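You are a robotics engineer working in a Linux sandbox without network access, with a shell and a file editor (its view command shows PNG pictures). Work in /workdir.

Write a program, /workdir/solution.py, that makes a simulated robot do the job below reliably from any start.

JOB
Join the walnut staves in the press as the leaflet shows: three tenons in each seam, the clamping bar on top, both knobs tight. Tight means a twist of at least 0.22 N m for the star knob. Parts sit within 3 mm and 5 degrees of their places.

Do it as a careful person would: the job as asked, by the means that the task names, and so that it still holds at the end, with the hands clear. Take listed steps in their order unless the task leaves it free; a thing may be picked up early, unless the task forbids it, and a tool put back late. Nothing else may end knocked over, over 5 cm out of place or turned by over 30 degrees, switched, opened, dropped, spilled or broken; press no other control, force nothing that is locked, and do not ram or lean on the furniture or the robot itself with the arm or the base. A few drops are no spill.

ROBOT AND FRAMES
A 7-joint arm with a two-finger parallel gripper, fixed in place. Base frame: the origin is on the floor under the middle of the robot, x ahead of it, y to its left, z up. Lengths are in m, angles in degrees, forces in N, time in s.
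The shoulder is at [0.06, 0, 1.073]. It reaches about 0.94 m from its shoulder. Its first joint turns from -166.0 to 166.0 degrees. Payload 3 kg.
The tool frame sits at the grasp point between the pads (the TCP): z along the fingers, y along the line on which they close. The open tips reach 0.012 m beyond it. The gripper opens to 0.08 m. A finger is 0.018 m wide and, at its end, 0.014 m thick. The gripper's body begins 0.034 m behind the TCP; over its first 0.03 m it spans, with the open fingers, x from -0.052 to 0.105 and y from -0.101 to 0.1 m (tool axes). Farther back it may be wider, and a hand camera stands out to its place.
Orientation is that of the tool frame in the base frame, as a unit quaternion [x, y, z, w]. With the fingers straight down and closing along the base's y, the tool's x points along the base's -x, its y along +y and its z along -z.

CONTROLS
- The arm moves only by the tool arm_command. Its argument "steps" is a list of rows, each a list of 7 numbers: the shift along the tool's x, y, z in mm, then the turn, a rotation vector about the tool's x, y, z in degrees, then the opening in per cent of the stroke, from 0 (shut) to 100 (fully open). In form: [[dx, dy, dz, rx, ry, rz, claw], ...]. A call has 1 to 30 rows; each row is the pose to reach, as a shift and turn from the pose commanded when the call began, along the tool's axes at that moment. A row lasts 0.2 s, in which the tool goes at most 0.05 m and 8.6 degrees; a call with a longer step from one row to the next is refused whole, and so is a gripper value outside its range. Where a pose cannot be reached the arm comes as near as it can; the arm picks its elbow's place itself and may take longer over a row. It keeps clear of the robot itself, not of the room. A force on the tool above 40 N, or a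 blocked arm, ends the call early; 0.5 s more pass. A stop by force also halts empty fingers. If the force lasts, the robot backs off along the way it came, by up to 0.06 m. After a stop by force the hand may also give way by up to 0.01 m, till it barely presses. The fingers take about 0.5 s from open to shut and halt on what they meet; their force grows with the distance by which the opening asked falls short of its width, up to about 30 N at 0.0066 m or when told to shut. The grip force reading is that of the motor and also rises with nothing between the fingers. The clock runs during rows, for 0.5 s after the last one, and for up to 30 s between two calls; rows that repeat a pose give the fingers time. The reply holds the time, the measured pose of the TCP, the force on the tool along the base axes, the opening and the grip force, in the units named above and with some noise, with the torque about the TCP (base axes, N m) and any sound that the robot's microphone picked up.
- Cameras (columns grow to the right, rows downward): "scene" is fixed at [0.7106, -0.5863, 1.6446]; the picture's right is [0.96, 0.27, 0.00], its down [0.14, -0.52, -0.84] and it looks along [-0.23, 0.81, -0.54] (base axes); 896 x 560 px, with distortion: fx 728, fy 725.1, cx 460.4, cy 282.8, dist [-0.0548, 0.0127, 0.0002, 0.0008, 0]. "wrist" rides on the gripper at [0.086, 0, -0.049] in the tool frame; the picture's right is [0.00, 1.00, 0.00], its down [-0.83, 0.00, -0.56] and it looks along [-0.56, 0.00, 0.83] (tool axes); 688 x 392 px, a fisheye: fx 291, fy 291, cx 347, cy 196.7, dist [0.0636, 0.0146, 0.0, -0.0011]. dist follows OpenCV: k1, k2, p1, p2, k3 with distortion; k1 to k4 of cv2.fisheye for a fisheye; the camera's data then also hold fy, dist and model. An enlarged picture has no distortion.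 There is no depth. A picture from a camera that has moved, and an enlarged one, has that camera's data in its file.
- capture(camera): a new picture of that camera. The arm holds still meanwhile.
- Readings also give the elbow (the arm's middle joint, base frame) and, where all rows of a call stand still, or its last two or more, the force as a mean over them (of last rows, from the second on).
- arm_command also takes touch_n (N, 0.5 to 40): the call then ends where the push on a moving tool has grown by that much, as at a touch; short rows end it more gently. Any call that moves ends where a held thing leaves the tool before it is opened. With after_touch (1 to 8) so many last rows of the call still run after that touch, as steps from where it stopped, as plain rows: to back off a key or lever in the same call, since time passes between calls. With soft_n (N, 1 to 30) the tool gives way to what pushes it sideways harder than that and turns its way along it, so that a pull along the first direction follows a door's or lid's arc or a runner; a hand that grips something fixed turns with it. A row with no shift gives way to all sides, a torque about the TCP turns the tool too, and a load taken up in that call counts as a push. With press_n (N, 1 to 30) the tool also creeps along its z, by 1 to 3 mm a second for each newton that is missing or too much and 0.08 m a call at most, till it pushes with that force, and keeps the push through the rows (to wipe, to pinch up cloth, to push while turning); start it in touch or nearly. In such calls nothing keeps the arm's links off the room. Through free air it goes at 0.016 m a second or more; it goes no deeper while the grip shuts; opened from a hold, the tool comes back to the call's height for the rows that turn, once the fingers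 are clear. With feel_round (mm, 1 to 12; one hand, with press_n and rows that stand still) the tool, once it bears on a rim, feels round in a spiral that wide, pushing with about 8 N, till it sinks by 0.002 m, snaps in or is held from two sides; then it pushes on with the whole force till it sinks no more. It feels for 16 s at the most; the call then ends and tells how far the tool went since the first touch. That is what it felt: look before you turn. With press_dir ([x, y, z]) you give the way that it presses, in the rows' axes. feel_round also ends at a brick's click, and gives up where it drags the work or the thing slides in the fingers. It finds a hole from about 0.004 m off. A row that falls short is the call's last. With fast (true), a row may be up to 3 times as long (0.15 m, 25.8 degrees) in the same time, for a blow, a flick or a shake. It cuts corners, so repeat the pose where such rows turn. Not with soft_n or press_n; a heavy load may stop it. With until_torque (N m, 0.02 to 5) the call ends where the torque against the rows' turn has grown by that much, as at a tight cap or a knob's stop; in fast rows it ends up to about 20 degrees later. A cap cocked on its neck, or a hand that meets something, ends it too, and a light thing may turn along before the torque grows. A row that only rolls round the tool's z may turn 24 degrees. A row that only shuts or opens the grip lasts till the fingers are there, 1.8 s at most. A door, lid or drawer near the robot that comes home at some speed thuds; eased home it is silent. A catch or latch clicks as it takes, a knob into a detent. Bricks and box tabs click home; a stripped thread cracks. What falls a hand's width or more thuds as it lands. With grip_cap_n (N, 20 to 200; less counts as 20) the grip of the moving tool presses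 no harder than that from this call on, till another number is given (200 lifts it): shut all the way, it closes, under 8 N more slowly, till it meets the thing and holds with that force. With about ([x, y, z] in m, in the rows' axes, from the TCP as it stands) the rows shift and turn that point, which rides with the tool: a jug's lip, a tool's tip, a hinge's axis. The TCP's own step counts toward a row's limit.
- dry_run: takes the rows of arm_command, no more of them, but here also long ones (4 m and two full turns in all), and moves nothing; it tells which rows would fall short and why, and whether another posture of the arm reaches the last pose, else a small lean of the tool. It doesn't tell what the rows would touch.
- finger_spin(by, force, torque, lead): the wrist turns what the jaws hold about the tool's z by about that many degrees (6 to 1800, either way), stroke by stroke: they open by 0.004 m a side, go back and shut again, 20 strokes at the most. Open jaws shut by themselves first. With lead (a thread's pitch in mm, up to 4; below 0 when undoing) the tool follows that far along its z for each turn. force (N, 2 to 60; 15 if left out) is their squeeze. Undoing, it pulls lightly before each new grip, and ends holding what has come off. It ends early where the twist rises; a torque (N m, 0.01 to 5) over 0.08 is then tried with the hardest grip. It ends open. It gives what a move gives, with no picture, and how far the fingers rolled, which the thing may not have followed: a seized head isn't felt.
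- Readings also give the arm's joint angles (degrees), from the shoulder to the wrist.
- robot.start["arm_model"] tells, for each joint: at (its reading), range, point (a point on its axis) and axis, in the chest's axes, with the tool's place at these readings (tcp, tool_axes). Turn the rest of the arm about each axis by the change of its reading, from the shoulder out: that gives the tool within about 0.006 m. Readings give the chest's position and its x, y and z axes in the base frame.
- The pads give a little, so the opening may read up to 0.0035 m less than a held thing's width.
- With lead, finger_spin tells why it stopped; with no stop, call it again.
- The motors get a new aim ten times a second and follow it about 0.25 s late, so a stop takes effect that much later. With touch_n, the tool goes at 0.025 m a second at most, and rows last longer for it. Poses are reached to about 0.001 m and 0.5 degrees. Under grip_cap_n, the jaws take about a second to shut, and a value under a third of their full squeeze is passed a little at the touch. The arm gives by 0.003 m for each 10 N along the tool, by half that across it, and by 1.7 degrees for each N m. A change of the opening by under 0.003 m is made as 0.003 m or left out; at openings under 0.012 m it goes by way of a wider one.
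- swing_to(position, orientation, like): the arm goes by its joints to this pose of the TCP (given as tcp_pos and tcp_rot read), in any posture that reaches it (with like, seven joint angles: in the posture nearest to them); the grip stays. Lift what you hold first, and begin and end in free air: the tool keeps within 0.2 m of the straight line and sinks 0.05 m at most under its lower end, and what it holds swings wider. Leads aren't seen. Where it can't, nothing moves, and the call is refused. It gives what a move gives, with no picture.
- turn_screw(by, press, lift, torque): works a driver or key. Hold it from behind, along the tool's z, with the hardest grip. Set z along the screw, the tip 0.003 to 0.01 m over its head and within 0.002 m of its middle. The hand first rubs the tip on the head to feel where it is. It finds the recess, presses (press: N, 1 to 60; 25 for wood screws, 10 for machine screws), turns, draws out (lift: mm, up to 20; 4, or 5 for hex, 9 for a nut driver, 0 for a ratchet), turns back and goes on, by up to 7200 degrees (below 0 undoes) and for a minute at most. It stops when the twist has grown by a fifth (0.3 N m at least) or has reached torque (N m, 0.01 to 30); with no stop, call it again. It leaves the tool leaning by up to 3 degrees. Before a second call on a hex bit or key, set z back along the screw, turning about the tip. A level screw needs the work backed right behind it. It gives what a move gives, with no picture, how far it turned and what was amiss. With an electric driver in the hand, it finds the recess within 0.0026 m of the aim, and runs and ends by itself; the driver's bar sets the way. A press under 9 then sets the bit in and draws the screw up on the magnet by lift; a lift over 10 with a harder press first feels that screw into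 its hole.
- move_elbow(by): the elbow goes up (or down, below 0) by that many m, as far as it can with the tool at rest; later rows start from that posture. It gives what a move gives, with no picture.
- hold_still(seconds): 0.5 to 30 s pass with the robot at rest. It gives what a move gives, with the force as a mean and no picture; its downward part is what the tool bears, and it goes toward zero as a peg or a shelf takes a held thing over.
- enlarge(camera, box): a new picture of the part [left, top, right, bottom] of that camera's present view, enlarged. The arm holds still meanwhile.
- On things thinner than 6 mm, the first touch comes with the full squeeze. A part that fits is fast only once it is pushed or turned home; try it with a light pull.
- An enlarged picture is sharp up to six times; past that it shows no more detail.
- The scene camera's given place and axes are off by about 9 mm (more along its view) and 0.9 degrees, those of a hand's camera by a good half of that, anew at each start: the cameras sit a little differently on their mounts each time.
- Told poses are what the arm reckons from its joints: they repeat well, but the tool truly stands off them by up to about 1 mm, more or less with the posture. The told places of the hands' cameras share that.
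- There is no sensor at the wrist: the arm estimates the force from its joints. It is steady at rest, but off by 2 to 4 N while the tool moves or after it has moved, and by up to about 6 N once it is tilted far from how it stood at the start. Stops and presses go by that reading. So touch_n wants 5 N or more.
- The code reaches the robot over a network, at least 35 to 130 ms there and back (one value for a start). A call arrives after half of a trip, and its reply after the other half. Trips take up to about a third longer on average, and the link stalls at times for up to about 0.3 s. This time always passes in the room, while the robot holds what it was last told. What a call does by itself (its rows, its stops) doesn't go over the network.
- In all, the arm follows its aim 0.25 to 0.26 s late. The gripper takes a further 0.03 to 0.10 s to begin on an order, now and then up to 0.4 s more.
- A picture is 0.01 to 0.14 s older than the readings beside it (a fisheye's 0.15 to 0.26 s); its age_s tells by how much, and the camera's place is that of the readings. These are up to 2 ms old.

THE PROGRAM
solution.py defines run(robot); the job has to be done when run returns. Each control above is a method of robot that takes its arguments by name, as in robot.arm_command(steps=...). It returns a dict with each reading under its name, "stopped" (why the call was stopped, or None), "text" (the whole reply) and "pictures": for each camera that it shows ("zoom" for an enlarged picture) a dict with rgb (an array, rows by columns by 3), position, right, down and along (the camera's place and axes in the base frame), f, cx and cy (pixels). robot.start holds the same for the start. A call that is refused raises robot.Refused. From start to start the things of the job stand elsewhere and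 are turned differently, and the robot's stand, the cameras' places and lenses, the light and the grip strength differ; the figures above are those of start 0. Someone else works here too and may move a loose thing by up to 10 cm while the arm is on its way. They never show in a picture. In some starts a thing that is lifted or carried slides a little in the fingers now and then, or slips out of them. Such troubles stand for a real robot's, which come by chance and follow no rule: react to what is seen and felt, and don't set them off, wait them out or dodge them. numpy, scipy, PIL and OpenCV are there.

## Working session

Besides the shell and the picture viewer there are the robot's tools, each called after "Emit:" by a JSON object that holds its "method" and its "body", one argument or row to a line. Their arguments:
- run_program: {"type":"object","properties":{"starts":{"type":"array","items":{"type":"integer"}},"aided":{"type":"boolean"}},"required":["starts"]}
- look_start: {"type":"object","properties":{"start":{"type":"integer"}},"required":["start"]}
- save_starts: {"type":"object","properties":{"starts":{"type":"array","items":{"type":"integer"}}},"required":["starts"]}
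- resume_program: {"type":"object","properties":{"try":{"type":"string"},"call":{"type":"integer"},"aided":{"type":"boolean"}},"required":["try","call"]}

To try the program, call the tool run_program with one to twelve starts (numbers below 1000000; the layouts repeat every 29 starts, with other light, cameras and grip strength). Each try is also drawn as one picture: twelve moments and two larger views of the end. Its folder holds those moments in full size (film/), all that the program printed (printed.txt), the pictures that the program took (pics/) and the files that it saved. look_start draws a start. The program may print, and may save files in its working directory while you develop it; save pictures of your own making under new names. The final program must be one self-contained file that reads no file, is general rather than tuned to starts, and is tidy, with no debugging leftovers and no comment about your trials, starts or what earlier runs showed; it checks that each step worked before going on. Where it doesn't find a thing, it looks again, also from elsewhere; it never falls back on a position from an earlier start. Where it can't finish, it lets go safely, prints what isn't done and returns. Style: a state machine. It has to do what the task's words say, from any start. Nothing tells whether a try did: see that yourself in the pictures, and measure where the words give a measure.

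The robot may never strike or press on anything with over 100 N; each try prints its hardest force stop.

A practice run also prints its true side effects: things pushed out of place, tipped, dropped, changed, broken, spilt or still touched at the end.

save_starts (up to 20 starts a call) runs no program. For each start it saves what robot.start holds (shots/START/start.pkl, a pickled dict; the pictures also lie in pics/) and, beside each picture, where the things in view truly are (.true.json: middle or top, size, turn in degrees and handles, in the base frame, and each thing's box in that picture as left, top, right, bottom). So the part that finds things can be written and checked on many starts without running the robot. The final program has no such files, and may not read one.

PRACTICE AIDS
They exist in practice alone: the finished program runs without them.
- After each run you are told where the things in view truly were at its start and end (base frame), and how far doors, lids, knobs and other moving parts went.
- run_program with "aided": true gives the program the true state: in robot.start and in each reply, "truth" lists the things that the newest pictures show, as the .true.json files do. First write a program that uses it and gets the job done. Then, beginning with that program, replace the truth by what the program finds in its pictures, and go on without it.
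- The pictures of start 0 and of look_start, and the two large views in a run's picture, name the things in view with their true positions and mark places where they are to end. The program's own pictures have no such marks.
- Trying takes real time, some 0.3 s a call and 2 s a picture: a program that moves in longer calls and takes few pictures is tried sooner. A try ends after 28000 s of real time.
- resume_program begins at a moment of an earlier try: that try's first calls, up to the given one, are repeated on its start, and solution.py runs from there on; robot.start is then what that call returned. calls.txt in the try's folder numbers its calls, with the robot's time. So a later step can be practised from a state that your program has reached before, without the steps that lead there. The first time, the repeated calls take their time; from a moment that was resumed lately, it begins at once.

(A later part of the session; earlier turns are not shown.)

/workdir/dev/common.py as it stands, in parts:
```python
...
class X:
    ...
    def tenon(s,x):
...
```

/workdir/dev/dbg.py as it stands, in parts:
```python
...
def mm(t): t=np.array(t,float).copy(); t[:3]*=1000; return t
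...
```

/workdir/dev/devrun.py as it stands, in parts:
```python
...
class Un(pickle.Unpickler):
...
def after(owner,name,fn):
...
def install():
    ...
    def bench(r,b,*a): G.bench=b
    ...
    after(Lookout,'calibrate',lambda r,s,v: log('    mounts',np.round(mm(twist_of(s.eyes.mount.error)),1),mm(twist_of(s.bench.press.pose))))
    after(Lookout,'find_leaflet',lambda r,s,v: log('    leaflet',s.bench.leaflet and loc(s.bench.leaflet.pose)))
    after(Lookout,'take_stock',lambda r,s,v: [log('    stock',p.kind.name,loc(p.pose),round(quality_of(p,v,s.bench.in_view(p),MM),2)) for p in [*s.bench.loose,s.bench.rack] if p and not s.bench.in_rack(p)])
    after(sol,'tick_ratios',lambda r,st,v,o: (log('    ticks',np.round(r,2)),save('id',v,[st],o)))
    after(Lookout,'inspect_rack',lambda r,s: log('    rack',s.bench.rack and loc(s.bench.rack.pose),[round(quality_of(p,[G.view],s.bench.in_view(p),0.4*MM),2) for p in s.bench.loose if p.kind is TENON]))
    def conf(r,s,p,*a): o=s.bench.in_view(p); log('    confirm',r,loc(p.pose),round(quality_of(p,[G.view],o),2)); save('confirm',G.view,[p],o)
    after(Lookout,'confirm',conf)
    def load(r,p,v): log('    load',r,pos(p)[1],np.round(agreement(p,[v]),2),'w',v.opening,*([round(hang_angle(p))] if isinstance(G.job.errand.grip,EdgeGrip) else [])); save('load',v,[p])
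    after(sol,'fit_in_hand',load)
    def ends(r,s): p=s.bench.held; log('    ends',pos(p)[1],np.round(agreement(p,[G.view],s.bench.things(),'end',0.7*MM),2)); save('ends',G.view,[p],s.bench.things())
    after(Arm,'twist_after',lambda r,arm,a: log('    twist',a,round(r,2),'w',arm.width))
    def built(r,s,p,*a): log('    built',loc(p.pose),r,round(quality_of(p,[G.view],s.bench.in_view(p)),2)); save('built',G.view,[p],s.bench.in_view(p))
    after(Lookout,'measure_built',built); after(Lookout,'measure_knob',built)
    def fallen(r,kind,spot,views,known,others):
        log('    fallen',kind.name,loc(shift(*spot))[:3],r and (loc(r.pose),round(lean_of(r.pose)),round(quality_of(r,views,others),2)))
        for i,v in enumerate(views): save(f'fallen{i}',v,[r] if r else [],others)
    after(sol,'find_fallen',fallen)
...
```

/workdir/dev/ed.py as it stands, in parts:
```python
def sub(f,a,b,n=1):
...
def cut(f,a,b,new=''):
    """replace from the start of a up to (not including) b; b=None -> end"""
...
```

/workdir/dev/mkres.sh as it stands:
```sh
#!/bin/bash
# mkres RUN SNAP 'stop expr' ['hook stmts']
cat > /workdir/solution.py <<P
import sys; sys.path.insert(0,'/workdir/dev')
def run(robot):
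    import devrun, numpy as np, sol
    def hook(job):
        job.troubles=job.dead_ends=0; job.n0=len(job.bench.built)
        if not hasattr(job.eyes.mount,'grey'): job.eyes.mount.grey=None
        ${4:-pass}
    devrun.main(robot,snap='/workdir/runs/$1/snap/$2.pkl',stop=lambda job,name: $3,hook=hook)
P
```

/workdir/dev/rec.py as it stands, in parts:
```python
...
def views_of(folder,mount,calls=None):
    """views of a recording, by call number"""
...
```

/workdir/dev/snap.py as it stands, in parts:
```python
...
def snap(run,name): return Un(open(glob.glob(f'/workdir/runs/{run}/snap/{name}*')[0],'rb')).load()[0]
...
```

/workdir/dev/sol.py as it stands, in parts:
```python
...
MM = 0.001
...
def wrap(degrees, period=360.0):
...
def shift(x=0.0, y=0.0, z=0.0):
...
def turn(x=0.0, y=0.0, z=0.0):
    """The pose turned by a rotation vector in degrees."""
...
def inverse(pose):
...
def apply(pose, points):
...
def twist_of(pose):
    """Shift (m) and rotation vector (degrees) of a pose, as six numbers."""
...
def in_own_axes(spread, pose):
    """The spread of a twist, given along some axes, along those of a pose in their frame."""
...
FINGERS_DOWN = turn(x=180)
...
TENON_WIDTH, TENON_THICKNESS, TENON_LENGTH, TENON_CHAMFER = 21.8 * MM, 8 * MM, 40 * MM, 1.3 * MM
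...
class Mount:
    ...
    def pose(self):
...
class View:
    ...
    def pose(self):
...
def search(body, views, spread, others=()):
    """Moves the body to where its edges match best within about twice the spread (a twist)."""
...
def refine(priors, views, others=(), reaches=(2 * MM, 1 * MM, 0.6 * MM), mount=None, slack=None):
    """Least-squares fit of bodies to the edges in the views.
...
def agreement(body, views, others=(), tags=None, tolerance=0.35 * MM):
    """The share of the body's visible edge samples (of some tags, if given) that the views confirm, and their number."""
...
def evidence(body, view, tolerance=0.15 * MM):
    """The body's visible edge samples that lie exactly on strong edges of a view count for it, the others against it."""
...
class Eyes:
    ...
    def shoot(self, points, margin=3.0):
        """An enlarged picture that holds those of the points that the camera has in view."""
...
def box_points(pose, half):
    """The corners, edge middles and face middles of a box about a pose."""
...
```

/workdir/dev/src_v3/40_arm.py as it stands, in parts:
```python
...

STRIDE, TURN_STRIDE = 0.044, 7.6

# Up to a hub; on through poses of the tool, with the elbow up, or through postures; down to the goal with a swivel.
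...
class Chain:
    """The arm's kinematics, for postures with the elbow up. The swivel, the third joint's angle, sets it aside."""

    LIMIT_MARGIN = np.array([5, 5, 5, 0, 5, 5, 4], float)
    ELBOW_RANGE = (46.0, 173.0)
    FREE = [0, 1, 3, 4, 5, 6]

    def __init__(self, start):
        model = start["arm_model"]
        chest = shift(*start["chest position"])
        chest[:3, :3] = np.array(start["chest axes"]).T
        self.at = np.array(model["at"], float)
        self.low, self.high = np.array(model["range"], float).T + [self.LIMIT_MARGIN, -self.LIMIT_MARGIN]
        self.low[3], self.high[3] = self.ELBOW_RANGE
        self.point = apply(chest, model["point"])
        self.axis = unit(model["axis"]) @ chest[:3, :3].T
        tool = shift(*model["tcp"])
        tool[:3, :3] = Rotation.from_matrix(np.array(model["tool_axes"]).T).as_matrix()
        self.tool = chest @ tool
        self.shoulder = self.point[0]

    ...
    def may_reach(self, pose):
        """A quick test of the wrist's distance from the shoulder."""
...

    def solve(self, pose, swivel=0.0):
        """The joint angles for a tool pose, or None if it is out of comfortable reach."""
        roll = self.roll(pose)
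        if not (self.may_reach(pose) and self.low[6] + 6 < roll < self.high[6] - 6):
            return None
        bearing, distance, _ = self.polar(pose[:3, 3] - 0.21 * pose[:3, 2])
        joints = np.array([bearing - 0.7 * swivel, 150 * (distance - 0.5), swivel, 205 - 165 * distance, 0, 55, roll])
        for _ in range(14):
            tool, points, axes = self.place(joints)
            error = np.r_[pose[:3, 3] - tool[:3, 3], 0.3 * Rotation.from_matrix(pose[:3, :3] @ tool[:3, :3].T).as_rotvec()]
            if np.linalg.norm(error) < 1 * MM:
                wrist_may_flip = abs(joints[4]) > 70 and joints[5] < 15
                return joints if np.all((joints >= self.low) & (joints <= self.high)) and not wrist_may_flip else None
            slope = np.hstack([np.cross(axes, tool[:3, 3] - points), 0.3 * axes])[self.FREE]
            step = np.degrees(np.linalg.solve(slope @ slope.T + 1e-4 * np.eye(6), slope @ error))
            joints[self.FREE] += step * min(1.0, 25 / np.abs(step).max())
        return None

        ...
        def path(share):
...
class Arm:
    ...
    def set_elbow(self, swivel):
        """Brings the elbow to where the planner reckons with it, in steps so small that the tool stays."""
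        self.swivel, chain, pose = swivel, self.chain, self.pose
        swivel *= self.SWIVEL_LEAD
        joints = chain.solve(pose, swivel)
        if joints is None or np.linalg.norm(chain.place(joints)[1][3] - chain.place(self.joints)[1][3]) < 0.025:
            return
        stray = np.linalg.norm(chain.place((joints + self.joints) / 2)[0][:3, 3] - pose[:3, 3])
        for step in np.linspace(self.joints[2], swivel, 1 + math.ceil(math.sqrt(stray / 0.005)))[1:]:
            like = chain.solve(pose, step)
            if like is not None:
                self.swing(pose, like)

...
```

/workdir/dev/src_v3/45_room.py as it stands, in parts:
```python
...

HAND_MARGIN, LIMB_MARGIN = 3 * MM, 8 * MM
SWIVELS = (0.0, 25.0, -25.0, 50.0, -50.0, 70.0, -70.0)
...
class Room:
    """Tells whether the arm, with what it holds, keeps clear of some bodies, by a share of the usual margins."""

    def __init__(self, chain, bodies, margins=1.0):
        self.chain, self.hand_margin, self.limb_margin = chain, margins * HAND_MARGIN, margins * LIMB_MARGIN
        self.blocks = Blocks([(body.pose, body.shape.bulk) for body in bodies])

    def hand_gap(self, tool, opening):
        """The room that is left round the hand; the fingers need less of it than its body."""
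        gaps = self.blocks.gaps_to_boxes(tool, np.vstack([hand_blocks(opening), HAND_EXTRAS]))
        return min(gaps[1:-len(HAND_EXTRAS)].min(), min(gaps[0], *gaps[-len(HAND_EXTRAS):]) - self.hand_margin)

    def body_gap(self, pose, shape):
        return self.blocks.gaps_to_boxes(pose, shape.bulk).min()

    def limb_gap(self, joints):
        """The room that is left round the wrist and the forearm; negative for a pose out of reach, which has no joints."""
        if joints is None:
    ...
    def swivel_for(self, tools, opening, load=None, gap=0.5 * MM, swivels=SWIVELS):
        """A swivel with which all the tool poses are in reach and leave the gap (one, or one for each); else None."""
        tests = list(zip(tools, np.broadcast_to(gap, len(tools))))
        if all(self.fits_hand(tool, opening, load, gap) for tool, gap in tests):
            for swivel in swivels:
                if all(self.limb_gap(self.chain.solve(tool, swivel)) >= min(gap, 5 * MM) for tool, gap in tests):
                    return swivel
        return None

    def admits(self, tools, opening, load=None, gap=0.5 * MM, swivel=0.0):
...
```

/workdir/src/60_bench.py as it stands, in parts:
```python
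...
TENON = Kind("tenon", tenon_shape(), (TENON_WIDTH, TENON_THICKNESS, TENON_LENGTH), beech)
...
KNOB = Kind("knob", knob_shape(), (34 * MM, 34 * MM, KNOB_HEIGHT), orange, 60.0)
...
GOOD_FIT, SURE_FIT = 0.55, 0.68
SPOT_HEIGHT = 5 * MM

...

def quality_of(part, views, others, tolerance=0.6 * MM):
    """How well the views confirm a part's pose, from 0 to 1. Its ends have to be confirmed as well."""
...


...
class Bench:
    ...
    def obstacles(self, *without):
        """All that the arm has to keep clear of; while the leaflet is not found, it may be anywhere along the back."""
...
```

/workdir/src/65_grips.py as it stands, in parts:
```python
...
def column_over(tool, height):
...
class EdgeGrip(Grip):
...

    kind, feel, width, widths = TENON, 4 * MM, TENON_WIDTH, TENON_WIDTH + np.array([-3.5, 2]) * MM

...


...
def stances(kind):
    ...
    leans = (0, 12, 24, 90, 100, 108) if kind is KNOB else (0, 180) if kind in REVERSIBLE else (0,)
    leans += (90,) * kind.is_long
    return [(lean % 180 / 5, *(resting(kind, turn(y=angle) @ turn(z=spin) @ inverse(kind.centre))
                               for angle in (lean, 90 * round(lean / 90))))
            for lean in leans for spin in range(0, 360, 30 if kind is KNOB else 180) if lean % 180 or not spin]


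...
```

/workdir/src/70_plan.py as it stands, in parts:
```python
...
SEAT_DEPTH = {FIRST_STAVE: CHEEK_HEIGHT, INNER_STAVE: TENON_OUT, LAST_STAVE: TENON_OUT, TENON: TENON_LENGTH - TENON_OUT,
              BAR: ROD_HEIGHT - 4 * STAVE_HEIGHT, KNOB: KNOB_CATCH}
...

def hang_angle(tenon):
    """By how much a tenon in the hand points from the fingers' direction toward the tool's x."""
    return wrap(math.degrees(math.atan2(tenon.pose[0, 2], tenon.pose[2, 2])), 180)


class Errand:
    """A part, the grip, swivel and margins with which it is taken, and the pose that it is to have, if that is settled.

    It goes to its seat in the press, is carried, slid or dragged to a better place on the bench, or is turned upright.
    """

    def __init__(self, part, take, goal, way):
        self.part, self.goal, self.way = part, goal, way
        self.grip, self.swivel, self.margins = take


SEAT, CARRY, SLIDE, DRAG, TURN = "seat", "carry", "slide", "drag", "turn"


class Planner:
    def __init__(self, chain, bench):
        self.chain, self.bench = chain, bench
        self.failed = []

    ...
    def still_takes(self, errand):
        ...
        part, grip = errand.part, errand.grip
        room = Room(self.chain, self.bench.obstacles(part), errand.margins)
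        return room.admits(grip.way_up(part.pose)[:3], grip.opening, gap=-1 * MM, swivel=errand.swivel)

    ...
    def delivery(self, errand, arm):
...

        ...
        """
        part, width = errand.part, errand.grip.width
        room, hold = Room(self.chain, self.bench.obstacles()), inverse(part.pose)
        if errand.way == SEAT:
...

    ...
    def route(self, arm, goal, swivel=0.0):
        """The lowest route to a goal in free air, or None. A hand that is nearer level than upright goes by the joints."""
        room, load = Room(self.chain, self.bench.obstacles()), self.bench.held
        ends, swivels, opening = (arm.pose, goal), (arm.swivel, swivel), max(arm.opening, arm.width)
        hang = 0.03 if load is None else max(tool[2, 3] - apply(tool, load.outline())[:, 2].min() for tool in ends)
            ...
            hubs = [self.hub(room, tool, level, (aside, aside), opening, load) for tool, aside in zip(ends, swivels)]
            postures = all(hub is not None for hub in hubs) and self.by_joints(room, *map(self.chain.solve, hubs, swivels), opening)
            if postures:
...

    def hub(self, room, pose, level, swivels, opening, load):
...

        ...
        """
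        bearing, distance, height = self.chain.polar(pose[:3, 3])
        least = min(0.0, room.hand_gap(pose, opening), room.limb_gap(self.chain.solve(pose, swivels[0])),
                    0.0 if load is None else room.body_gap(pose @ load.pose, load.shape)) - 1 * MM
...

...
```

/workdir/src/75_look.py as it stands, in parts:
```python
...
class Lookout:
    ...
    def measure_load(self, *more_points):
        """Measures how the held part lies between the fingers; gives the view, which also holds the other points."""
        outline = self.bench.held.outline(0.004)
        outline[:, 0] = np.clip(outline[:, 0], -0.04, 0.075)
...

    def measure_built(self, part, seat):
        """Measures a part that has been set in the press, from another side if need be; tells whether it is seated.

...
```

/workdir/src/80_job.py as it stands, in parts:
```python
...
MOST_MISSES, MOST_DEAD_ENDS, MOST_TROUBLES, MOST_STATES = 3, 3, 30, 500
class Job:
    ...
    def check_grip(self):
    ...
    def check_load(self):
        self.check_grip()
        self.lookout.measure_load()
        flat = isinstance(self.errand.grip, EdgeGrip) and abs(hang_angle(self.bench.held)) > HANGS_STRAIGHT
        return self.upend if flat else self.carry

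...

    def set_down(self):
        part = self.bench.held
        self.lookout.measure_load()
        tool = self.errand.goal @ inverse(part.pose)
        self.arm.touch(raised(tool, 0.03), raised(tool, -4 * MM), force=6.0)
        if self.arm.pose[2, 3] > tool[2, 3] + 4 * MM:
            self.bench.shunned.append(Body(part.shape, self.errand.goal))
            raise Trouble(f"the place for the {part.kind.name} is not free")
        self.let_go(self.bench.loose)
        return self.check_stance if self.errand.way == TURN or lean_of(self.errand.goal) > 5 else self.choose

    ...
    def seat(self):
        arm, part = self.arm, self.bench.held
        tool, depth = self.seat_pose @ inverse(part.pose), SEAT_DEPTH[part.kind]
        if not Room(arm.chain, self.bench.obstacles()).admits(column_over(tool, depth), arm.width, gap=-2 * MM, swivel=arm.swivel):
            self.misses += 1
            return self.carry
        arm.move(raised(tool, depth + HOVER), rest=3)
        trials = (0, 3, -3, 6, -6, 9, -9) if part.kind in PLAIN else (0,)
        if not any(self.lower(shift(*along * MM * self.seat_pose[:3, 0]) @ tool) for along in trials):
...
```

```bash
cd /workdir; PYTHONPATH=dev python3 - <<'E'
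from ed import *
f='src/60_bench.py'
sub(f,"def quality_of(",'''def hang_angle(tenon):
    """By how much a tenon in the hand points from the fingers' direction toward the tool's x."""
    return wrap(math.degrees(math.atan2(tenon.pose[0, 2], tenon.pose[2, 2])), 180)


def fit_swung(tenon, view):
    """Fits a tenon that was taken by its edges to a view. It may have swung, or rolled as far as onto its faces."""
    across = (view.opening + PAD_GIVE - TENON_THICKNESS) / (TENON_WIDTH - TENON_THICKNESS)
    roll, before, trials = math.degrees(math.acos(np.clip(across, 0, 1))), tenon.pose, []
    middle = apply(before, TENON.centre[:3, 3]) * [1, 0, 1]
    for hang, way, slide in itertools.product(range(-90, 90, 15), (1, -1), ((0, 0, 0), (6, 0, 0), (-6, 0, 0), (0, 0, -6))):
        tenon.pose = shift(*middle + MM * np.array(slide)) @ turn(y=hang) @ FINGERS_DOWN @ turn(z=90 + way * roll) @ inverse(TENON.centre)
        search(tenon, [view], in_own_axes((2 * MM, 0.5 * MM, 2 * MM, 2.0, 5.0, 2.0), tenon.pose) + [0, 0, 0, 0, 0, 3])
        refine({tenon: (tenon.pose.copy(), (3 * MM,) * 3 + (5.0,) * 3)}, [view])
        trials.append((evidence(tenon, view), tenon.pose))
    tenon.pose = max(trials, key=lambda trial: trial[0])[1]
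    if agreement(tenon, [view])[0] > GOOD_FIT:
        return True
    tenon.pose = before
    return False


def quality_of(''')
sub(f,"SPOT_HEIGHT = 5 * MM","SPOT_HEIGHT, PAD_GIVE = 5 * MM, 1.2 * MM")
f='src/70_plan.py'
cut(f,"def hang_angle(","class Errand:")
sub(f,"        room, load = Room(self.chain, self.bench.obstacles()), self.bench.held\n","        room, load = Room(self.chain, self.bench.obstacles(), leeway=LEEWAY), self.bench.held\n")
sub(f,"*map(self.chain.solve, hubs, swivels)","*map(room.joints, hubs, swivels)")
sub(f,"room.limb_gap(self.chain.solve(pose, swivels[0]))","room.limb_gap(room.joints(pose, swivels[0]))")
sub(f,"Room(self.chain, self.bench.obstacles(part), errand.margins)","Room(self.chain, self.bench.obstacles(part), errand.margins, LEEWAY / 2)")
sub(f,"        room, hold = Room(self.chain, self.bench.obstacles()), inverse(part.pose)","        room, hold = Room(self.chain, self.bench.obstacles(), leeway=LEEWAY / 2), inverse(part.pose)")
f='src/45_room.py'
sub(f,"HAND_MARGIN, LIMB_MARGIN = 3 * MM, 8 * MM","HAND_MARGIN, LIMB_MARGIN, LEEWAY = 3 * MM, 8 * MM, 3.0")
sub(f,'''by a share of the usual margins."""

    def __init__(self, chain, bodies, margins=1.0):
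        self.chain, self.hand_margin, self.limb_margin = chain, margins * HAND_MARGIN, margins * LIMB_MARGIN
''','''by a share of the usual margins.

    Leeway lets the joints come nearer to their stops, so that a plan stays feasible while it is carried out.
    """

    def __init__(self, chain, bodies, margins=1.0, leeway=0.0):
        self.chain, self.leeway = chain, leeway
        self.hand_margin, self.limb_margin = margins * HAND_MARGIN, margins * LIMB_MARGIN
''')
sub(f,"    def hand_gap(self","    def joints(self, tool, swivel):\n        return self.chain.solve(tool, swivel, self.leeway)\n\n    def hand_gap(self")
sub(f,"self.limb_gap(self.chain.solve(tool, swivel))","self.limb_gap(self.joints(tool, swivel))")
f='src/40_arm.py'
sub(f,"def solve(self, pose, swivel=0.0):","def solve(self, pose, swivel=0.0, leeway=0.0):")
sub(f,"        roll = self.roll(pose)\n        if not (self.may_reach(pose) and self.low[6] + 6 < roll < self.high[6] - 6):",
"        roll, low, high = self.roll(pose), self.low - leeway, self.high + np.minimum(leeway, self.LIMIT_MARGIN)\n        if not (self.may_reach(pose) and low[6] + 6 < roll < high[6] - 6):")
sub(f,"(joints >= self.low) & (joints <= self.high)","(joints >= low) & (joints <= high)")
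sub(f,"LIMIT_MARGIN = np.array([5, 5, 5, 0, 5, 5, 4], float)\n    ELBOW_RANGE = (46.0, 173.0)","LIMIT_MARGIN = np.array([5, 5, 5, 1.5, 5, 5, 4])\n    LEAST_BEND = 46.0")
sub(f,"self.low[3], self.high[3] = self.ELBOW_RANGE","self.low[3] = self.LEAST_BEND")
sub(f,"        joints = chain.solve(pose, swivel)\n","        joints = chain.solve(pose, swivel, LEEWAY)\n")
sub(f,"like = chain.solve(pose, step)","like = chain.solve(pose, step, LEEWAY)")
sub(f,"STRIDE, TURN_STRIDE = 0.044, 7.6","STRIDE, TURN_STRIDE = 0.044, 7.6\nLEEWAY = 3.0")
sub('src/45_room.py',"HAND_MARGIN, LIMB_MARGIN, LEEWAY = 3 * MM, 8 * MM, 3.0","HAND_MARGIN, LIMB_MARGIN = 3 * MM, 8 * MM")
f='src/65_grips.py'
sub(f,"kind, feel, width, widths = TENON, 4 * MM, TENON_WIDTH, TENON_WIDTH + np.array([-3.5, 2]) * MM","kind, feel, width, widths = TENON, 6 * MM, TENON_WIDTH, (TENON_THICKNESS - 3.5 * MM, TENON_WIDTH + 2 * MM)")
sub(f,"    leans += (90,) * kind.is_long\n","    leans += (90,) * (kind is not KNOB)\n")
sub(f,"range(0, 360, 30 if kind is KNOB else 180) if lean % 180 or not spin]","range(0, 360, 30 if kind is KNOB else 180 if kind.is_long else 90)\n            if lean % 180 or not spin]")
f='src/75_look.py'
cut(f,"        outline = self.bench.held.outline(0.004)","    def measure_built(",'''        part = self.bench.held
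        swings = part.kind is TENON and (abs(part.pose[1, 1]) < 0.97 or abs(hang_angle(part)) > 40)
        outline = box_points(shift(*part.middle()[:3, 3]), (0.03, 0.016, 0.028)) if swings else part.outline(0.004)
        outline[:, 0] = np.clip(outline[:, 0], -0.04, 0.075)
        view = self.eyes.shoot(np.vstack([apply(self.arm.pose, outline), *more_points]))
        (fit_swung if swings else fit_in_hand)(part, view)
        return view

''')
f='src/80_job.py'
sub(f,"        return self.upend if flat else self.carry","        return self.upend if flat and self.misses < MOST_MISSES else self.carry")
cut(f,"        self.check_grip()\n        view = self.eyes.shoot(box_points(arm.pose @ tenon.middle()","    def set_down(self):",'''        self.misses += 1
        return self.check_load

''')
sub(f,"Room(arm.chain, self.bench.obstacles()).admits(column_over(tool, depth), arm.width, gap=-2 * MM, swivel=arm.swivel):",
"room.admits(column_over(tool, depth), arm.width, gap=-2 * MM, swivel=arm.swivel):")
sub(f,"        tool, depth = self.seat_pose @ inverse(part.pose), SEAT_DEPTH[part.kind]\n","        tool, depth = self.seat_pose @ inverse(part.pose), SEAT_DEPTH[part.kind]\n        room = Room(arm.chain, self.bench.obstacles(), leeway=LEEWAY)\n")
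sub('dev/devrun.py',"    after(sol,'fit_in_hand',load)","    after(sol,'fit_in_hand',load); after(sol,'fit_swung',load)")
E
./build.sh; dev/mkres.sh 022_start30 661_choose "job.troubles>=2 or len(job.bench.built)>job.n0 and name=='check_seat'" "job.eyes.mount.grey=np.array([0.03,0.047]); job.bench.shunned=[]; job.arm.chain.high[3]=172.5"
cat > /tmp/a.py <<'E'
import sys,time; sys.path.insert(0,'dev')
from snap import *
import rec
j=snap('025_start30','676_check_load'); v=rec.views_of('runs/025_start30',j.eyes.mount,[16])[16]; p=j.bench.held
t=time.time(); print(fit_swung(p,v),time.time()-t,agreement(p,[v]),hang_angle(p),np.round(mm(twist_of(j.errand.grip.hold@p.pose)),1),p.middle()[:3,3])
E
python3 /tmp/a.py
```

```text
True 0.9063777923583984 (np.float64(0.987012987012987), np.int64(77)) 71.02745928319928 [ -0.    3.3  -0.1   0.2  -1.5 170.4] [-0.007 -0.     0.007]
```

Emit:
{"method": "resume_program", "body": {
  "try": "022_start30",
  "call": 661
}}

```text
start 30: the program ran to its end; ended at 1349 s after 42 calls; force stops 0; side effects: none; picture: runs/026_start30/film.png
truly, at the start (base frame, m): outer walnut stave middle [0.503, 0.344, 0.768], turned -2.0 degrees; small loose tenon middle [0.531, -0.336, 0.772], turned -55.0 degrees; small loose tenon middle [0.571, -0.308, 0.772], turned -55.0 degrees; small loose tenon middle [0.61, -0.281, 0.772], turned -55.0 degrees; inner walnut stave middle [0.545, 0.509, 0.768], turned -13.0 degrees; small loose tenon middle [0.555, -0.37, 0.772], turned -55.0 degrees; small loose tenon middle [0.595, -0.343, 0.772], turned -55.0 degrees; small loose tenon middle [0.634, -0.315, 0.772], turned -55.0 degrees; inner walnut stave middle [0.627, -0.209, 0.768], turned 0.0 degrees; small loose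 tenon middle [0.58, -0.405, 0.772], turned -55.0 degrees; small loose tenon middle [0.619, -0.377, 0.772], turned -55.0 degrees; small loose tenon middle [0.658, -0.35, 0.772], turned -55.0 degrees; outer walnut stave middle [0.49, 0.418, 0.768], turned 5.0 degrees; maple clamping bar middle [0.467, 0.081, 0.751], turned -91.0 degrees; star knob middle [0.4, 0.216, 0.751], turned -140.0 degrees; star knob middle [0.375, 0.033, 0.751], turned -55.0 degrees
truly, at the end (base frame, m): outer walnut stave middle [0.562, 0.059, 0.786], turned -90.0 degrees; small loose tenon middle [0.562, 0.061, 0.925], turned -91.0 degrees; inner walnut stave middle [0.562, 0.059, 0.842], turned -90.0 degrees; small loose tenon middle [0.408, 0.044, 0.744], turned -145.0 degrees; inner walnut stave middle [0.562, 0.06, 0.898], turned 90.0 degrees; small loose tenon middle [0.562, 0.161, 0.925], turned -90.0 degrees; outer walnut stave middle [0.491, 0.416, 0.768], turned 4.0 degrees; maple clamping bar middle [0.422, -0.182, 0.751], turned -90.0 degrees; star knob middle [0.4, 0.216, 0.751], turned -140.0 degrees; star knob middle [0.375, 0.033, 0.751], turned -55.0 degrees; leaflet middle [0.813, 0.372, 0.873], turned -92.0 degrees
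stopped on purpose
real 58s, of that in calls 46s, 42 calls
sim time 1349.1
```

```bash
cd /workdir; W=150 dev/lg 026_start30 661 | grep -v -E "stock|leaflet|rack"
```

```text
[661 1258s] choose
[661 1258s] errand carry tenon Edge at [120.4 -222.9 -13.6 70.1 66.7 64.3] lean90 o-0 slant10 l0 sw25 m1.0 cost4.0 -> False
[661 1258s] approach
[667 1273s] confirm True [120.2 -223 -14.5 71.5 65.8 65.7] 0.98
[667 1273s] choose
[667 1273s] errand carry tenon Edge at [120.2 -223 -14.5 71.5 65.8 65.7] lean90 o-0 slant20 l0 sw0 m1.0 cost5.0 -> False
[667 1273s] approach
[673 1282s] confirm True [120.1 -223.1 -13.7 68.7 64.7 65] 0.96
[673 1282s] grasp
[674 1286s] stop: stopped in row 17: the force on the tool changed by as much as was asked; the commanded pose now lies on the row's line, as far alon
[674 1286s] touch [1.6 0 -4.3 -0.3 0.3 0.1] F [0.1, -0.9, 1.4] w 0.0331
[675 1288s] lift
[676 1290s] check_load
[677 1290s] load True [-0.19 0.7 -0.22 0.24 3.39 -171.64] [0.98 80] w 0.0202 72
[677 1290s] upend
[680 1302s] stop: stopped in row 16: the force on the tool changed by as much as was asked; the commanded pose now lies on the row's line, as far alon
[680 1302s] touch [7.1 -5.6 2.9 -0.1 0.2 0.3] F [-2.1, -3.3, 2.2] w 0.0075
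[681 1304s] check_load
[682 1304s] load True [-0.87 18.14 -6.75 -47.55 -52.69 -84.05] [1 24] w 0.0075 6
[682 1304s] carry
[682 1304s] deliver carry [-170.5 -87.9 22 0.1 0 114.8] lean 0 slant 6 sw 0.0 miny -99.9
[684 1309s] set_down
[685 1309s] load True [-0.68 19.21 -7.94 -49.06 -53.86 -83.43] [1 18] w 0.0075 4
[686 1314s] stop: stopped in row 14: the force on the tool changed by as much as was asked; the commanded pose now lies on the row's line, as far alon
[686 1314s] touch [0.4 -0.4 -2.6 0.3 0.1 0] F [0.4, 0.7, 1.6] w 0.0075
[688 1317s] choose
[688 1317s] errand seat tenon Face at [-169.9 -88.2 22 0.1 0 114.8] lean0 o0 slant8 l0 sw0 m1.0 cost1.1 -> [0 0 187.2 0 0 180]
[688 1317s] approach
[691 1324s] confirm True [-169.3 -89.9 22 0.1 0 119.7] 0.97
[691 1324s] grasp
[692 1328s] touch [0.4 0 -0.8 -0.1 0.3 0.2] F [0.7, 0.1, 1.3] w 0.0214
[693 1330s] lift
[694 1332s] check_load
[695 1332s] load True [0.7 -0.19 -0.72 0.34 -0.31 0.2] [0.97 64] w 0.0074
[695 1332s] carry
[695 1332s] deliver seat [0 0 187.2 0 0 180] lean 0 slant 8 sw 0.0 miny -135.0
[697 1340s] aim
[698 1340s] load True [0.4 -0.17 -0.64 0.27 -0.29 0.49] [0.97 65] w 0.0074
[698 1340s] seat
[700 1345s] touch [-1 -0.3 -2.8 -0.1 -0.1 0.3] F [0.7, 0.0, 7.0] w 0.0074
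[702 1349s] check_seat
[703 1349s] built [-0.6 0 187.2 -0.2 0 179.2] True 0.94
```

```bash
cd /workdir; ls; wc -l src/*.py; cat build.sh; cat dev/stub.py; cat dev/drops.json; cat dev/devmore.py
```

```text
build.sh
dev
pics
runs
shots
solution.py
src
start0
view
    19 src/00_head.py
    79 src/10_geometry.py
    97 src/20_shapes.py
   134 src/25_parts.py
   300 src/30_vision.py
   251 src/40_arm.py
    82 src/45_room.py
    42 src/50_eyes.py
   105 src/55_find.py
   376 src/60_bench.py
   157 src/65_grips.py
   333 src/70_plan.py
   289 src/75_look.py
   389 src/80_job.py
  2653 total
#!/bin/bash
cd /workdir && python3 - <<'P'
import glob,re
t='\n\n\n'.join(open(f).read().strip('\n') for f in sorted(glob.glob('src/*.py')))+'\n'
open('dev/sol.py','w').write(t)
P
import sys; sys.path.insert(0,'/workdir/dev')
def run(robot):
    import devrun; devrun.main(robot,stop=lambda job,name: job.troubles>=12)
{}
"""deliberate drops for testing the recovery: dev/drops.json = {start: {step: [share, roll, pitch]}}"""
import os,json,re
from sol import *
def install(dr):
    G=dr.G; m=re.search(r'start(\d+)',os.getcwd()); plan=json.load(open('/workdir/dev/drops.json')).get(m.group(1),{}) if m else {}
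    travel=Arm.travel
    def w(arm,route):
        job=G.job; b=job.bench; done=job.__dict__.setdefault('dropped',set())
        step=b and str(len(b.built))
        if route and b and b.held and job.errand.way==SEAT and step in plan and step not in done and route.poses:
            done.add(step); share,roll,pitch=plan[step]; k=max(1,int(share*len(route.poses)))
            travel(arm,Route(route.hub,route.poses[:k],[],route.poses[k-1],0.0))
            here=arm.pose; room=Room(arm.chain,b.obstacles())
            for f in (1,-1,0.6,-0.6,0):
                t=here@turn(x=roll*f,y=pitch*f)
                if room.admits(straight(here,t) if f else [t],0.08,b.held,gap=0.003): break
            f and arm.move(t,rest=2)
            dr.log('DROP',b.held.kind.name,dr.loc(arm.pose@b.held.pose),f)
            arm.set_opening(min(0.08,arm.width+0.03),rows=4); arm.set_opening(0.0,rows=3); f and arm.move(here)
            return travel(arm,Route(here,route.poses[k-1:],[],route.goal,route.swivel))
        return travel(arm,route)
    Arm.travel=w
```

```bash
cd /workdir; cat src/80_job.py
```

```text
# ---------------------------------------------------------------- the job

SEAT_PUSH, DRAG_PUSH = 15.0, 6.0
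HANGS_STRAIGHT = 20.0
SEATED = 2.5 * MM
SAFE_HEIGHT = 1.08
THREAD_PITCH = 1.25 * MM
SPIN_TWIST, ENOUGH_TWIST, AMPLE_TWIST = 0.3, 0.33, 0.45
MOST_MISSES, MOST_DEAD_ENDS, MOST_TROUBLES, MOST_STATES = 3, 3, 30, 500


class Job:
    """The state machine. Each state is a method that does one thing, checks it and returns the next state."""

    def __init__(self, robot):
        self.robot = robot
        self.arm = Arm(robot)
        self.eyes = Eyes(robot, self.arm)
        self.bench = self.planner = self.lookout = self.errand = self.seat_pose = None
        self.troubles = self.misses = self.dead_ends = 0
        self.tight = False

    def run(self, state):
        ways_out = {self.give_up: self.retire, self.retire: None}
        for count in itertools.count():
            spent = count > MOST_STATES or self.troubles > MOST_TROUBLES or self.dead_ends >= MOST_DEAD_ENDS
            if spent and state not in ways_out:
                state = self.give_up
            try:
                state = state()
            except Exception as trouble:
                print(f"Trouble in state {state.__name__}: {trouble}")
                self.troubles += 1
                state = ways_out.get(state, self.recover)
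            if state is None:
                return self.report()

    def go(self, goal, swivel=0.0):
        self.arm.travel(self.planner.route(self.arm, goal, swivel))

    # ------------------------------------------------------------ finding things

    def calibrate(self):
        press, view = find_press(self.arm, self.eyes)
        planner = Planner(self.arm.chain, Bench(press, self.arm.chain.shoulder))
        lookout = Lookout(self.arm, self.eyes, planner)
        lookout.calibrate(view)
        self.bench, self.planner, self.lookout = planner.bench, planner, lookout
        return self.survey

    def survey(self):
        self.lookout.survey()
        return self.choose

    def choose(self):
        self.bench.shunned.clear()
        if len(self.bench.built) == len(STEPS):
            return self.tighten
        self.errand = self.planner.next_errand()
        if not self.errand:
            self.dead_ends += 1
            kind = STEPS[len(self.bench.built)][0]
            parts = [part for part in self.bench.loose if part.kind is kind]
            for part in parts:
                self.bench.forget(part)
            raise Trouble(f"no {kind.name} is " + ("within the hand's reach" if parts else "to be found"))
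        self.dead_ends = 0
        return self.approach

    # ------------------------------------------------------------ taking a part

    def approach(self):
        part, grip = self.errand.part, self.errand.grip
        above = grip.way_up(part.pose)[-1]
        self.arm.opening = grip.opening
        plain = part.kind in PLAIN and self.errand.way == SEAT
        views = self.lookout.end_views(part, heading_of(above)) if plain else []
        self.go(above, self.errand.swivel)
        if not self.lookout.confirm(part, views):
            return self.look_again
        return self.grasp if self.planner.still_takes(self.errand) else self.choose

    def look_again(self):
        """The part is not as it was thought to be: it may lie there in some other way."""
        part = self.errand.part
        self.bench.forget(part)
        self.troubles += 1
        return self.choose if self.lookout.look_at(part.kind, part.middle()[:3, 3]) else self.survey

    def grasp(self):
        arm, part, grip = self.arm, self.errand.part, self.errand.grip
        tool, _, over, *_ = grip.way_up(part.pose)
        self.planner.failed.append(tool)
        if arm.touch(over, raised(tool, -grip.feel), force=6.0 if grip.feel else 8.0) > 2.5 * MM + grip.feel:
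            raise Trouble(f"something is in the way of the grip on the {part.kind.name}")
        arm.set_opening(0.0, rows=3)
        if not grip.holds(arm.width):
            arm.set_opening(grip.opening)
            self.bench.forget(part)
            raise Trouble(f"the fingers missed the {part.kind.name}")
        self.planner.failed.pop()
        self.bench.take(part, arm.pose @ inverse(grip.lean))
        self.misses = 0
        return {SLIDE: self.slide, DRAG: self.drag}.get(self.errand.way, self.lift)

    def check_grip(self):
        if not self.errand.grip.holds(self.arm.width):
            raise Trouble(f"the {self.bench.held.kind.name} has left the fingers")

    def lift(self):
        self.arm.move(raised(self.arm.pose, 0.03), rest=2, stride=0.015)
        return self.check_load

    def check_load(self):
        self.check_grip()
        self.lookout.measure_load()
        flat = isinstance(self.errand.grip, EdgeGrip) and abs(hang_angle(self.bench.held)) > HANGS_STRAIGHT
        return self.upend if flat and self.misses < MOST_MISSES else self.carry

    def carry(self):
        """Takes the part to its seat or its new place. One that will not seat is set down, to be taken afresh."""
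        errand = self.errand
        if self.misses >= MOST_MISSES and errand.way == SEAT:
            errand.way, errand.goal = CARRY, None
        self.arm.travel(self.planner.delivery(errand, self.arm))
        self.seat_pose = errand.goal
        self.check_grip()
        return self.aim if errand.way == SEAT else self.set_down

    # ------------------------------------------------------------ moving a part on the bench

    def slide(self):
        tool = self.errand.goal @ inverse(self.bench.held.pose)
        self.arm.touch(raised(self.arm.pose, SLIDE_LIFT), raised(tool, SLIDE_LIFT), tool, force=12.0)
        self.let_go(self.bench.loose)
        return self.choose

    def drag(self):
        arm, part = self.arm, self.bench.held
        self.bench.held = None
        goal = shift(*(self.errand.goal - arm.pose @ part.pose)[:2, 3]) @ arm.pose
        arm.press(DRAG_PUSH, -UP)
        arm.follow(straight(arm.pose, at_height(goal, arm.pose[2, 3]), 0.006), press_n=DRAG_PUSH, press_dir=arm.own(-UP))
        arm.move(raised(arm.pose, LOOK_HEIGHT[part.kind]), stride=0.03)
        return self.survey

    def upend(self):
        """Swings a tenon that was picked up flat, so that it hangs straight from the fingers."""
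        arm, tenon = self.arm, self.bench.held
        if tenon.pose[2, 2] > 0:
            tenon.pose = tenon.pose @ TENON.turned_over
        first, *tools, last = self.planner.upending(tenon, arm.pose)
        self.go(first)
        self.check_grip()
        arm.touch(*tools, force=25.0)
        arm.move(at_height(last, arm.pose[2, 3]), last, rest=2, stride=0.015)
        self.misses += 1
        return self.check_load

    def set_down(self):
        part = self.bench.held
        self.lookout.measure_load()
        tool = self.errand.goal @ inverse(part.pose)
        self.arm.touch(raised(tool, 0.03), raised(tool, -4 * MM), force=6.0)
        if self.arm.pose[2, 3] > tool[2, 3] + 4 * MM:
            self.bench.shunned.append(Body(part.shape, self.errand.goal))
            raise Trouble(f"the place for the {part.kind.name} is not free")
        self.let_go(self.bench.loose)
        return self.check_stance if self.errand.way == TURN or lean_of(self.errand.goal) > 5 else self.choose

    def check_stance(self):
        """A long part on its end is measured for the next grip. Any other part that has been turned is found afresh."""
        part = self.errand.part
        if part.kind.is_long and abs(part.pose[2, 0]) > 0.9:
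            part.sightings = self.lookout.close_views(part.kind, part.middle()[:3, 3])
            if part.sightings and self.lookout.confirm(part, []):
                return self.choose
        self.bench.forget(part)
        return self.survey

    def let_go(self, among):
        """Opens the fingers and draws the hand up to where it sees the part."""
        arm, part = self.arm, self.bench.held
        self.bench.put(arm.pose, among)
        arm.set_opening(arm.width + 0.014, rows=3)
        arm.move(raised(arm.pose, clear_height(part.kind, part.pose)), rest=3, stride=0.03)

    # ------------------------------------------------------------ seating a part

    def aim(self):
        """Measures the part in the hand, and its seat if the same picture shows that."""
        arm, bench, part = self.arm, self.bench, self.bench.held
        seat = bench.local(self.errand.goal)
        support, place = (bench.press, np.eye(4)) if part.kind in (BAR, KNOB) else bench.support()
        if part.kind is TENON:
            view = self.lookout.measure_load(box_points(self.errand.goal @ shift(z=-TENON_OUT), (0.05, 0.02, 0.005)))
            support = Body(support.shape, support.pose.copy())
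            refine({support: (support.pose.copy(), (1 * MM, 1 * MM, 0.5 * MM, 0.1, 0.1, 0.2))}, [view],
                   bench.in_view(bench.support()[0]))
        elif part.kind is KNOB:
            views, tool = [], arm.pose
            for roll in (90, 0):
                arm.roll(twist_of(inverse(arm.pose) @ tool @ turn(z=roll))[5], rest=3)
                views.append(self.lookout.measure_load(box_points(self.errand.goal @ shift(z=-0.025), (0.012, 0.012, 0.015))))
            support = Body(support.shape, support.pose.copy())
            refine({support: (support.pose.copy(), (2 * MM, 2 * MM, 1 * MM, 0.01, 0.01, 0.01))}, views, [part])
        else:
            self.lookout.measure_load()
            seat = shift(-np.clip(bench.local(support.pose)[0, 3], -0.5 * MM, 0.5 * MM)) @ seat
        if abs(wrap(yaw_of(bench.local(support.pose)))) > 90:
            place = place @ turn(z=180)
        self.seat_pose = support.pose @ inverse(place) @ seat
        return self.seat

    def seat(self):
        arm, part = self.arm, self.bench.held
        tool, depth = self.seat_pose @ inverse(part.pose), SEAT_DEPTH[part.kind]
        room = Room(arm.chain, self.bench.obstacles(), leeway=LEEWAY)
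        if not room.admits(column_over(tool, depth), arm.width, gap=-2 * MM, swivel=arm.swivel):
            self.misses += 1
            return self.carry
        arm.move(raised(tool, depth + HOVER), rest=3)
        trials = (0, 3, -3, 6, -6, 9, -9) if part.kind in PLAIN else (0,)
        if not any(self.lower(shift(*along * MM * self.seat_pose[:3, 0]) @ tool) for along in trials):
            if part.kind not in PLAIN:
                arm.press(10.0, -UP, feel_round=3)
            self.check_grip()
            if arm.pose[2, 3] > tool[2, 3] + (2 * SEATED if part.kind is TENON else SEATED):
                raise Trouble(f"the {part.kind.name} does not go down into its seat")
        if part.kind is KNOB:
            return self.run_down
        self.let_go(self.bench.built)
        return self.check_seat

    def lower(self, tool):
        """Lowers the held part from just above its seat and presses it home; tells whether the tool has got down."""
        arm, kind = self.arm, self.bench.held.kind
        above = raised(tool, SEAT_DEPTH[kind] + 0.5 * HOVER)
        if arm.pose[2, 3] < above[2, 3]:
            arm.move(at_height(arm.pose, above[2, 3]), stride=0.01)
        arm.touch(above, raised(tool, -3 * MM))
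        self.check_grip()
        if arm.pose[2, 3] > tool[2, 3] + SEATED / 2:
            arm.press(6.0 if kind is KNOB else SEAT_PUSH, -UP, rows=12)
            self.check_grip()
        return arm.pose[2, 3] < tool[2, 3] + SEATED

    def check_seat(self):
        """Staves with mortises are known by what is measured here, the other parts by their seats.

        Before the panel grows higher, the bench is looked over for things that have been moved.
        """
        bench, part = self.bench, self.bench.built[-1]
        if not self.lookout.measure_built(part, self.seat_pose):
            bench.built.pop()
            bench.loose += [part] if part.sightings else []
            raise Trouble(f"the {part.kind.name} does not sit in its place")
        if part.kind not in (FIRST_STAVE, INNER_STAVE):
            part.pose = self.seat_pose
        return self.survey if STEPS[len(bench.built)][0] in STAVES else self.choose

    # ------------------------------------------------------------ the knobs

    def run_down(self):
        """Starts a knob on its thread, tries it with a light pull, and spins it down till it is a turn short of the bar."""
        arm, bench = self.arm, self.bench
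        arm.roll(120)
        self.check_grip()
        tool = arm.pose
        if arm.touch(raised(tool, 6 * MM), force=7.0) < 2 * MM:
            raise Trouble("the knob has not taken the thread")
        arm.move(tool)
        bench.put(tool, bench.built)
        knob = bench.built[-1]
        gap = (STEPS[-1][1] - STEPS[BAR_STEP][1])[2, 3] - KNOB_HEIGHT - THREAD_PITCH * 4 / 3
        for _ in range(2):
            if self.spin(180 * gap / THREAD_PITCH):
                break
        knob.pose = raised(knob.pose, arm.pose[2, 3] - tool[2, 3])
        self.leave_knob()
        return self.check_knob

    def spin(self, angle):
        """Spins the knob between the fingers; tells whether its twist has risen to the tight one."""
        self.arm.note(self.robot.finger_spin(by=angle, force=20, torque=SPIN_TWIST, lead=THREAD_PITCH / MM))
        self.arm.opening = KNOB_CLEAR
        if self.arm.stopped and "twist" not in self.arm.stopped:
            raise Trouble(f"the knob does not spin: {self.arm.stopped}")
        return bool(self.arm.stopped)

    def leave_knob(self):
        self.arm.set_opening(KNOB_CLEAR)
        self.arm.move(raised(self.arm.pose, LOOK_HEIGHT[KNOB]), rest=3, stride=0.03)

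    def check_knob(self):
        bench, knob = self.bench, self.bench.built[-1]
        if not self.lookout.measure_knob(knob, STEPS[len(bench.built) - 1][1]):
            bench.built.pop()
            raise Trouble("the knob is not on its rod")
        return self.choose

    def reach_knob(self, knob):
        """Brings the open fingers round a knob on its rod, square to two pairs of its lobes."""
        self.arm.opening = KNOB_CLEAR
        tool, swivel = self.planner.spin_grip(knob)
        self.go(raised(tool, LOOK_HEIGHT[KNOB]), swivel)
        if not self.lookout.measure_knob(knob, self.bench.local(knob.pose)):
            raise Trouble("the knob cannot be made out on its rod")
        tool, swivel = self.planner.spin_grip(knob)
        if self.arm.touch(raised(tool, 0.03), tool) > 2.5 * MM:
            raise Trouble("something is in the way of the knob")

    def tighten(self):
        """Spins both knobs on, till their twist rises."""
        for knob in self.bench.built[:BAR_STEP:-1]:
            self.reach_knob(knob)
            rose = any(self.spin(1080) for _ in range(3))
            self.leave_knob()
            if not rose:
                raise Trouble("the knob does not get tight")
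        return self.prove

    def prove(self):
        """Gives each knob a last slow bit of a turn, and reads the twist that this takes."""
        arm = self.arm
        for knob in self.bench.built[BAR_STEP + 1:]:
            self.reach_knob(knob)
            unloaded = np.mean([arm.twist_after(angle) for angle in (-2, -2, 2, 2)])
            arm.set_opening(0.0, rows=3)
            twists = []
            while len(twists) < 14 and not (len(twists) > 2 and np.median(twists[-3:]) > AMPLE_TWIST):
                twists.append(arm.twist_after(2.0) - unloaded)
            self.leave_knob()
            if np.median(sorted(twists)[-5:]) < ENOUGH_TWIST:
                return self.tighten
        self.tight = True
        return self.retire

    # ------------------------------------------------------------ troubles and the end

    def recover(self):
        """Draws the hand out of whatever happened, and goes on with the part or looks at the bench anew."""
        arm, bench = self.arm, self.bench
        if not bench:
            return self.calibrate
        part = bench.held
        if part and self.errand.grip.holds(arm.width):
            self.misses += 1
            if arm.pose[2, 3] < SAFE_HEIGHT:
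                arm.touch(raised(arm.pose, SEAT_DEPTH[part.kind] + 2 * HOVER), force=15.0)
            return self.check_load
        if part and self.errand.way == SEAT and np.linalg.norm((arm.pose @ part.pose - self.errand.goal)[:2, 3]) < 0.01:
            self.let_go(bench.built)
            part.pose = self.seat_pose = self.errand.goal
            return self.check_knob if part.kind is KNOB else self.check_seat
        bench.held = None
        arm.set_opening(max(arm.opening, arm.width + 0.01))
        if arm.pose[2, 3] < SAFE_HEIGHT:
            arm.touch(raised(arm.pose, 0.05), force=15.0)
        return self.survey

    def give_up(self):
        """Sets down what the hand holds, on a free place if the hand can get to one."""
        if self.bench and self.bench.held:
            self.misses = MOST_MISSES
            try:
                self.carry()
            finally:
                self.arm.touch(at_height(self.arm.pose, TABLE), force=6.0)
                self.let_go(self.bench.loose)
        return self.retire if self.bench else None

    def retire(self):
        """Takes the hand clear of the work."""
        chain = self.arm.chain
        bearing = chain.polar(self.bench.press.pose[:3, 3])[0]
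        self.go(upright(*chain.from_polar(bearing, 0.38, 1.17), bearing + 180) @ FINGERS_DOWN)
        return None

    def report(self):
        left = [kind.name for kind, _ in STEPS[len(self.bench.built) if self.bench else 0:]]
        if left:
            print("Not fitted:", ", ".join(left))
        print("The panel is joined and both knobs are tight." if self.tight else "The knobs are not tight.")


def run(robot):
    job = Job(robot)
    job.run(job.calibrate)
```

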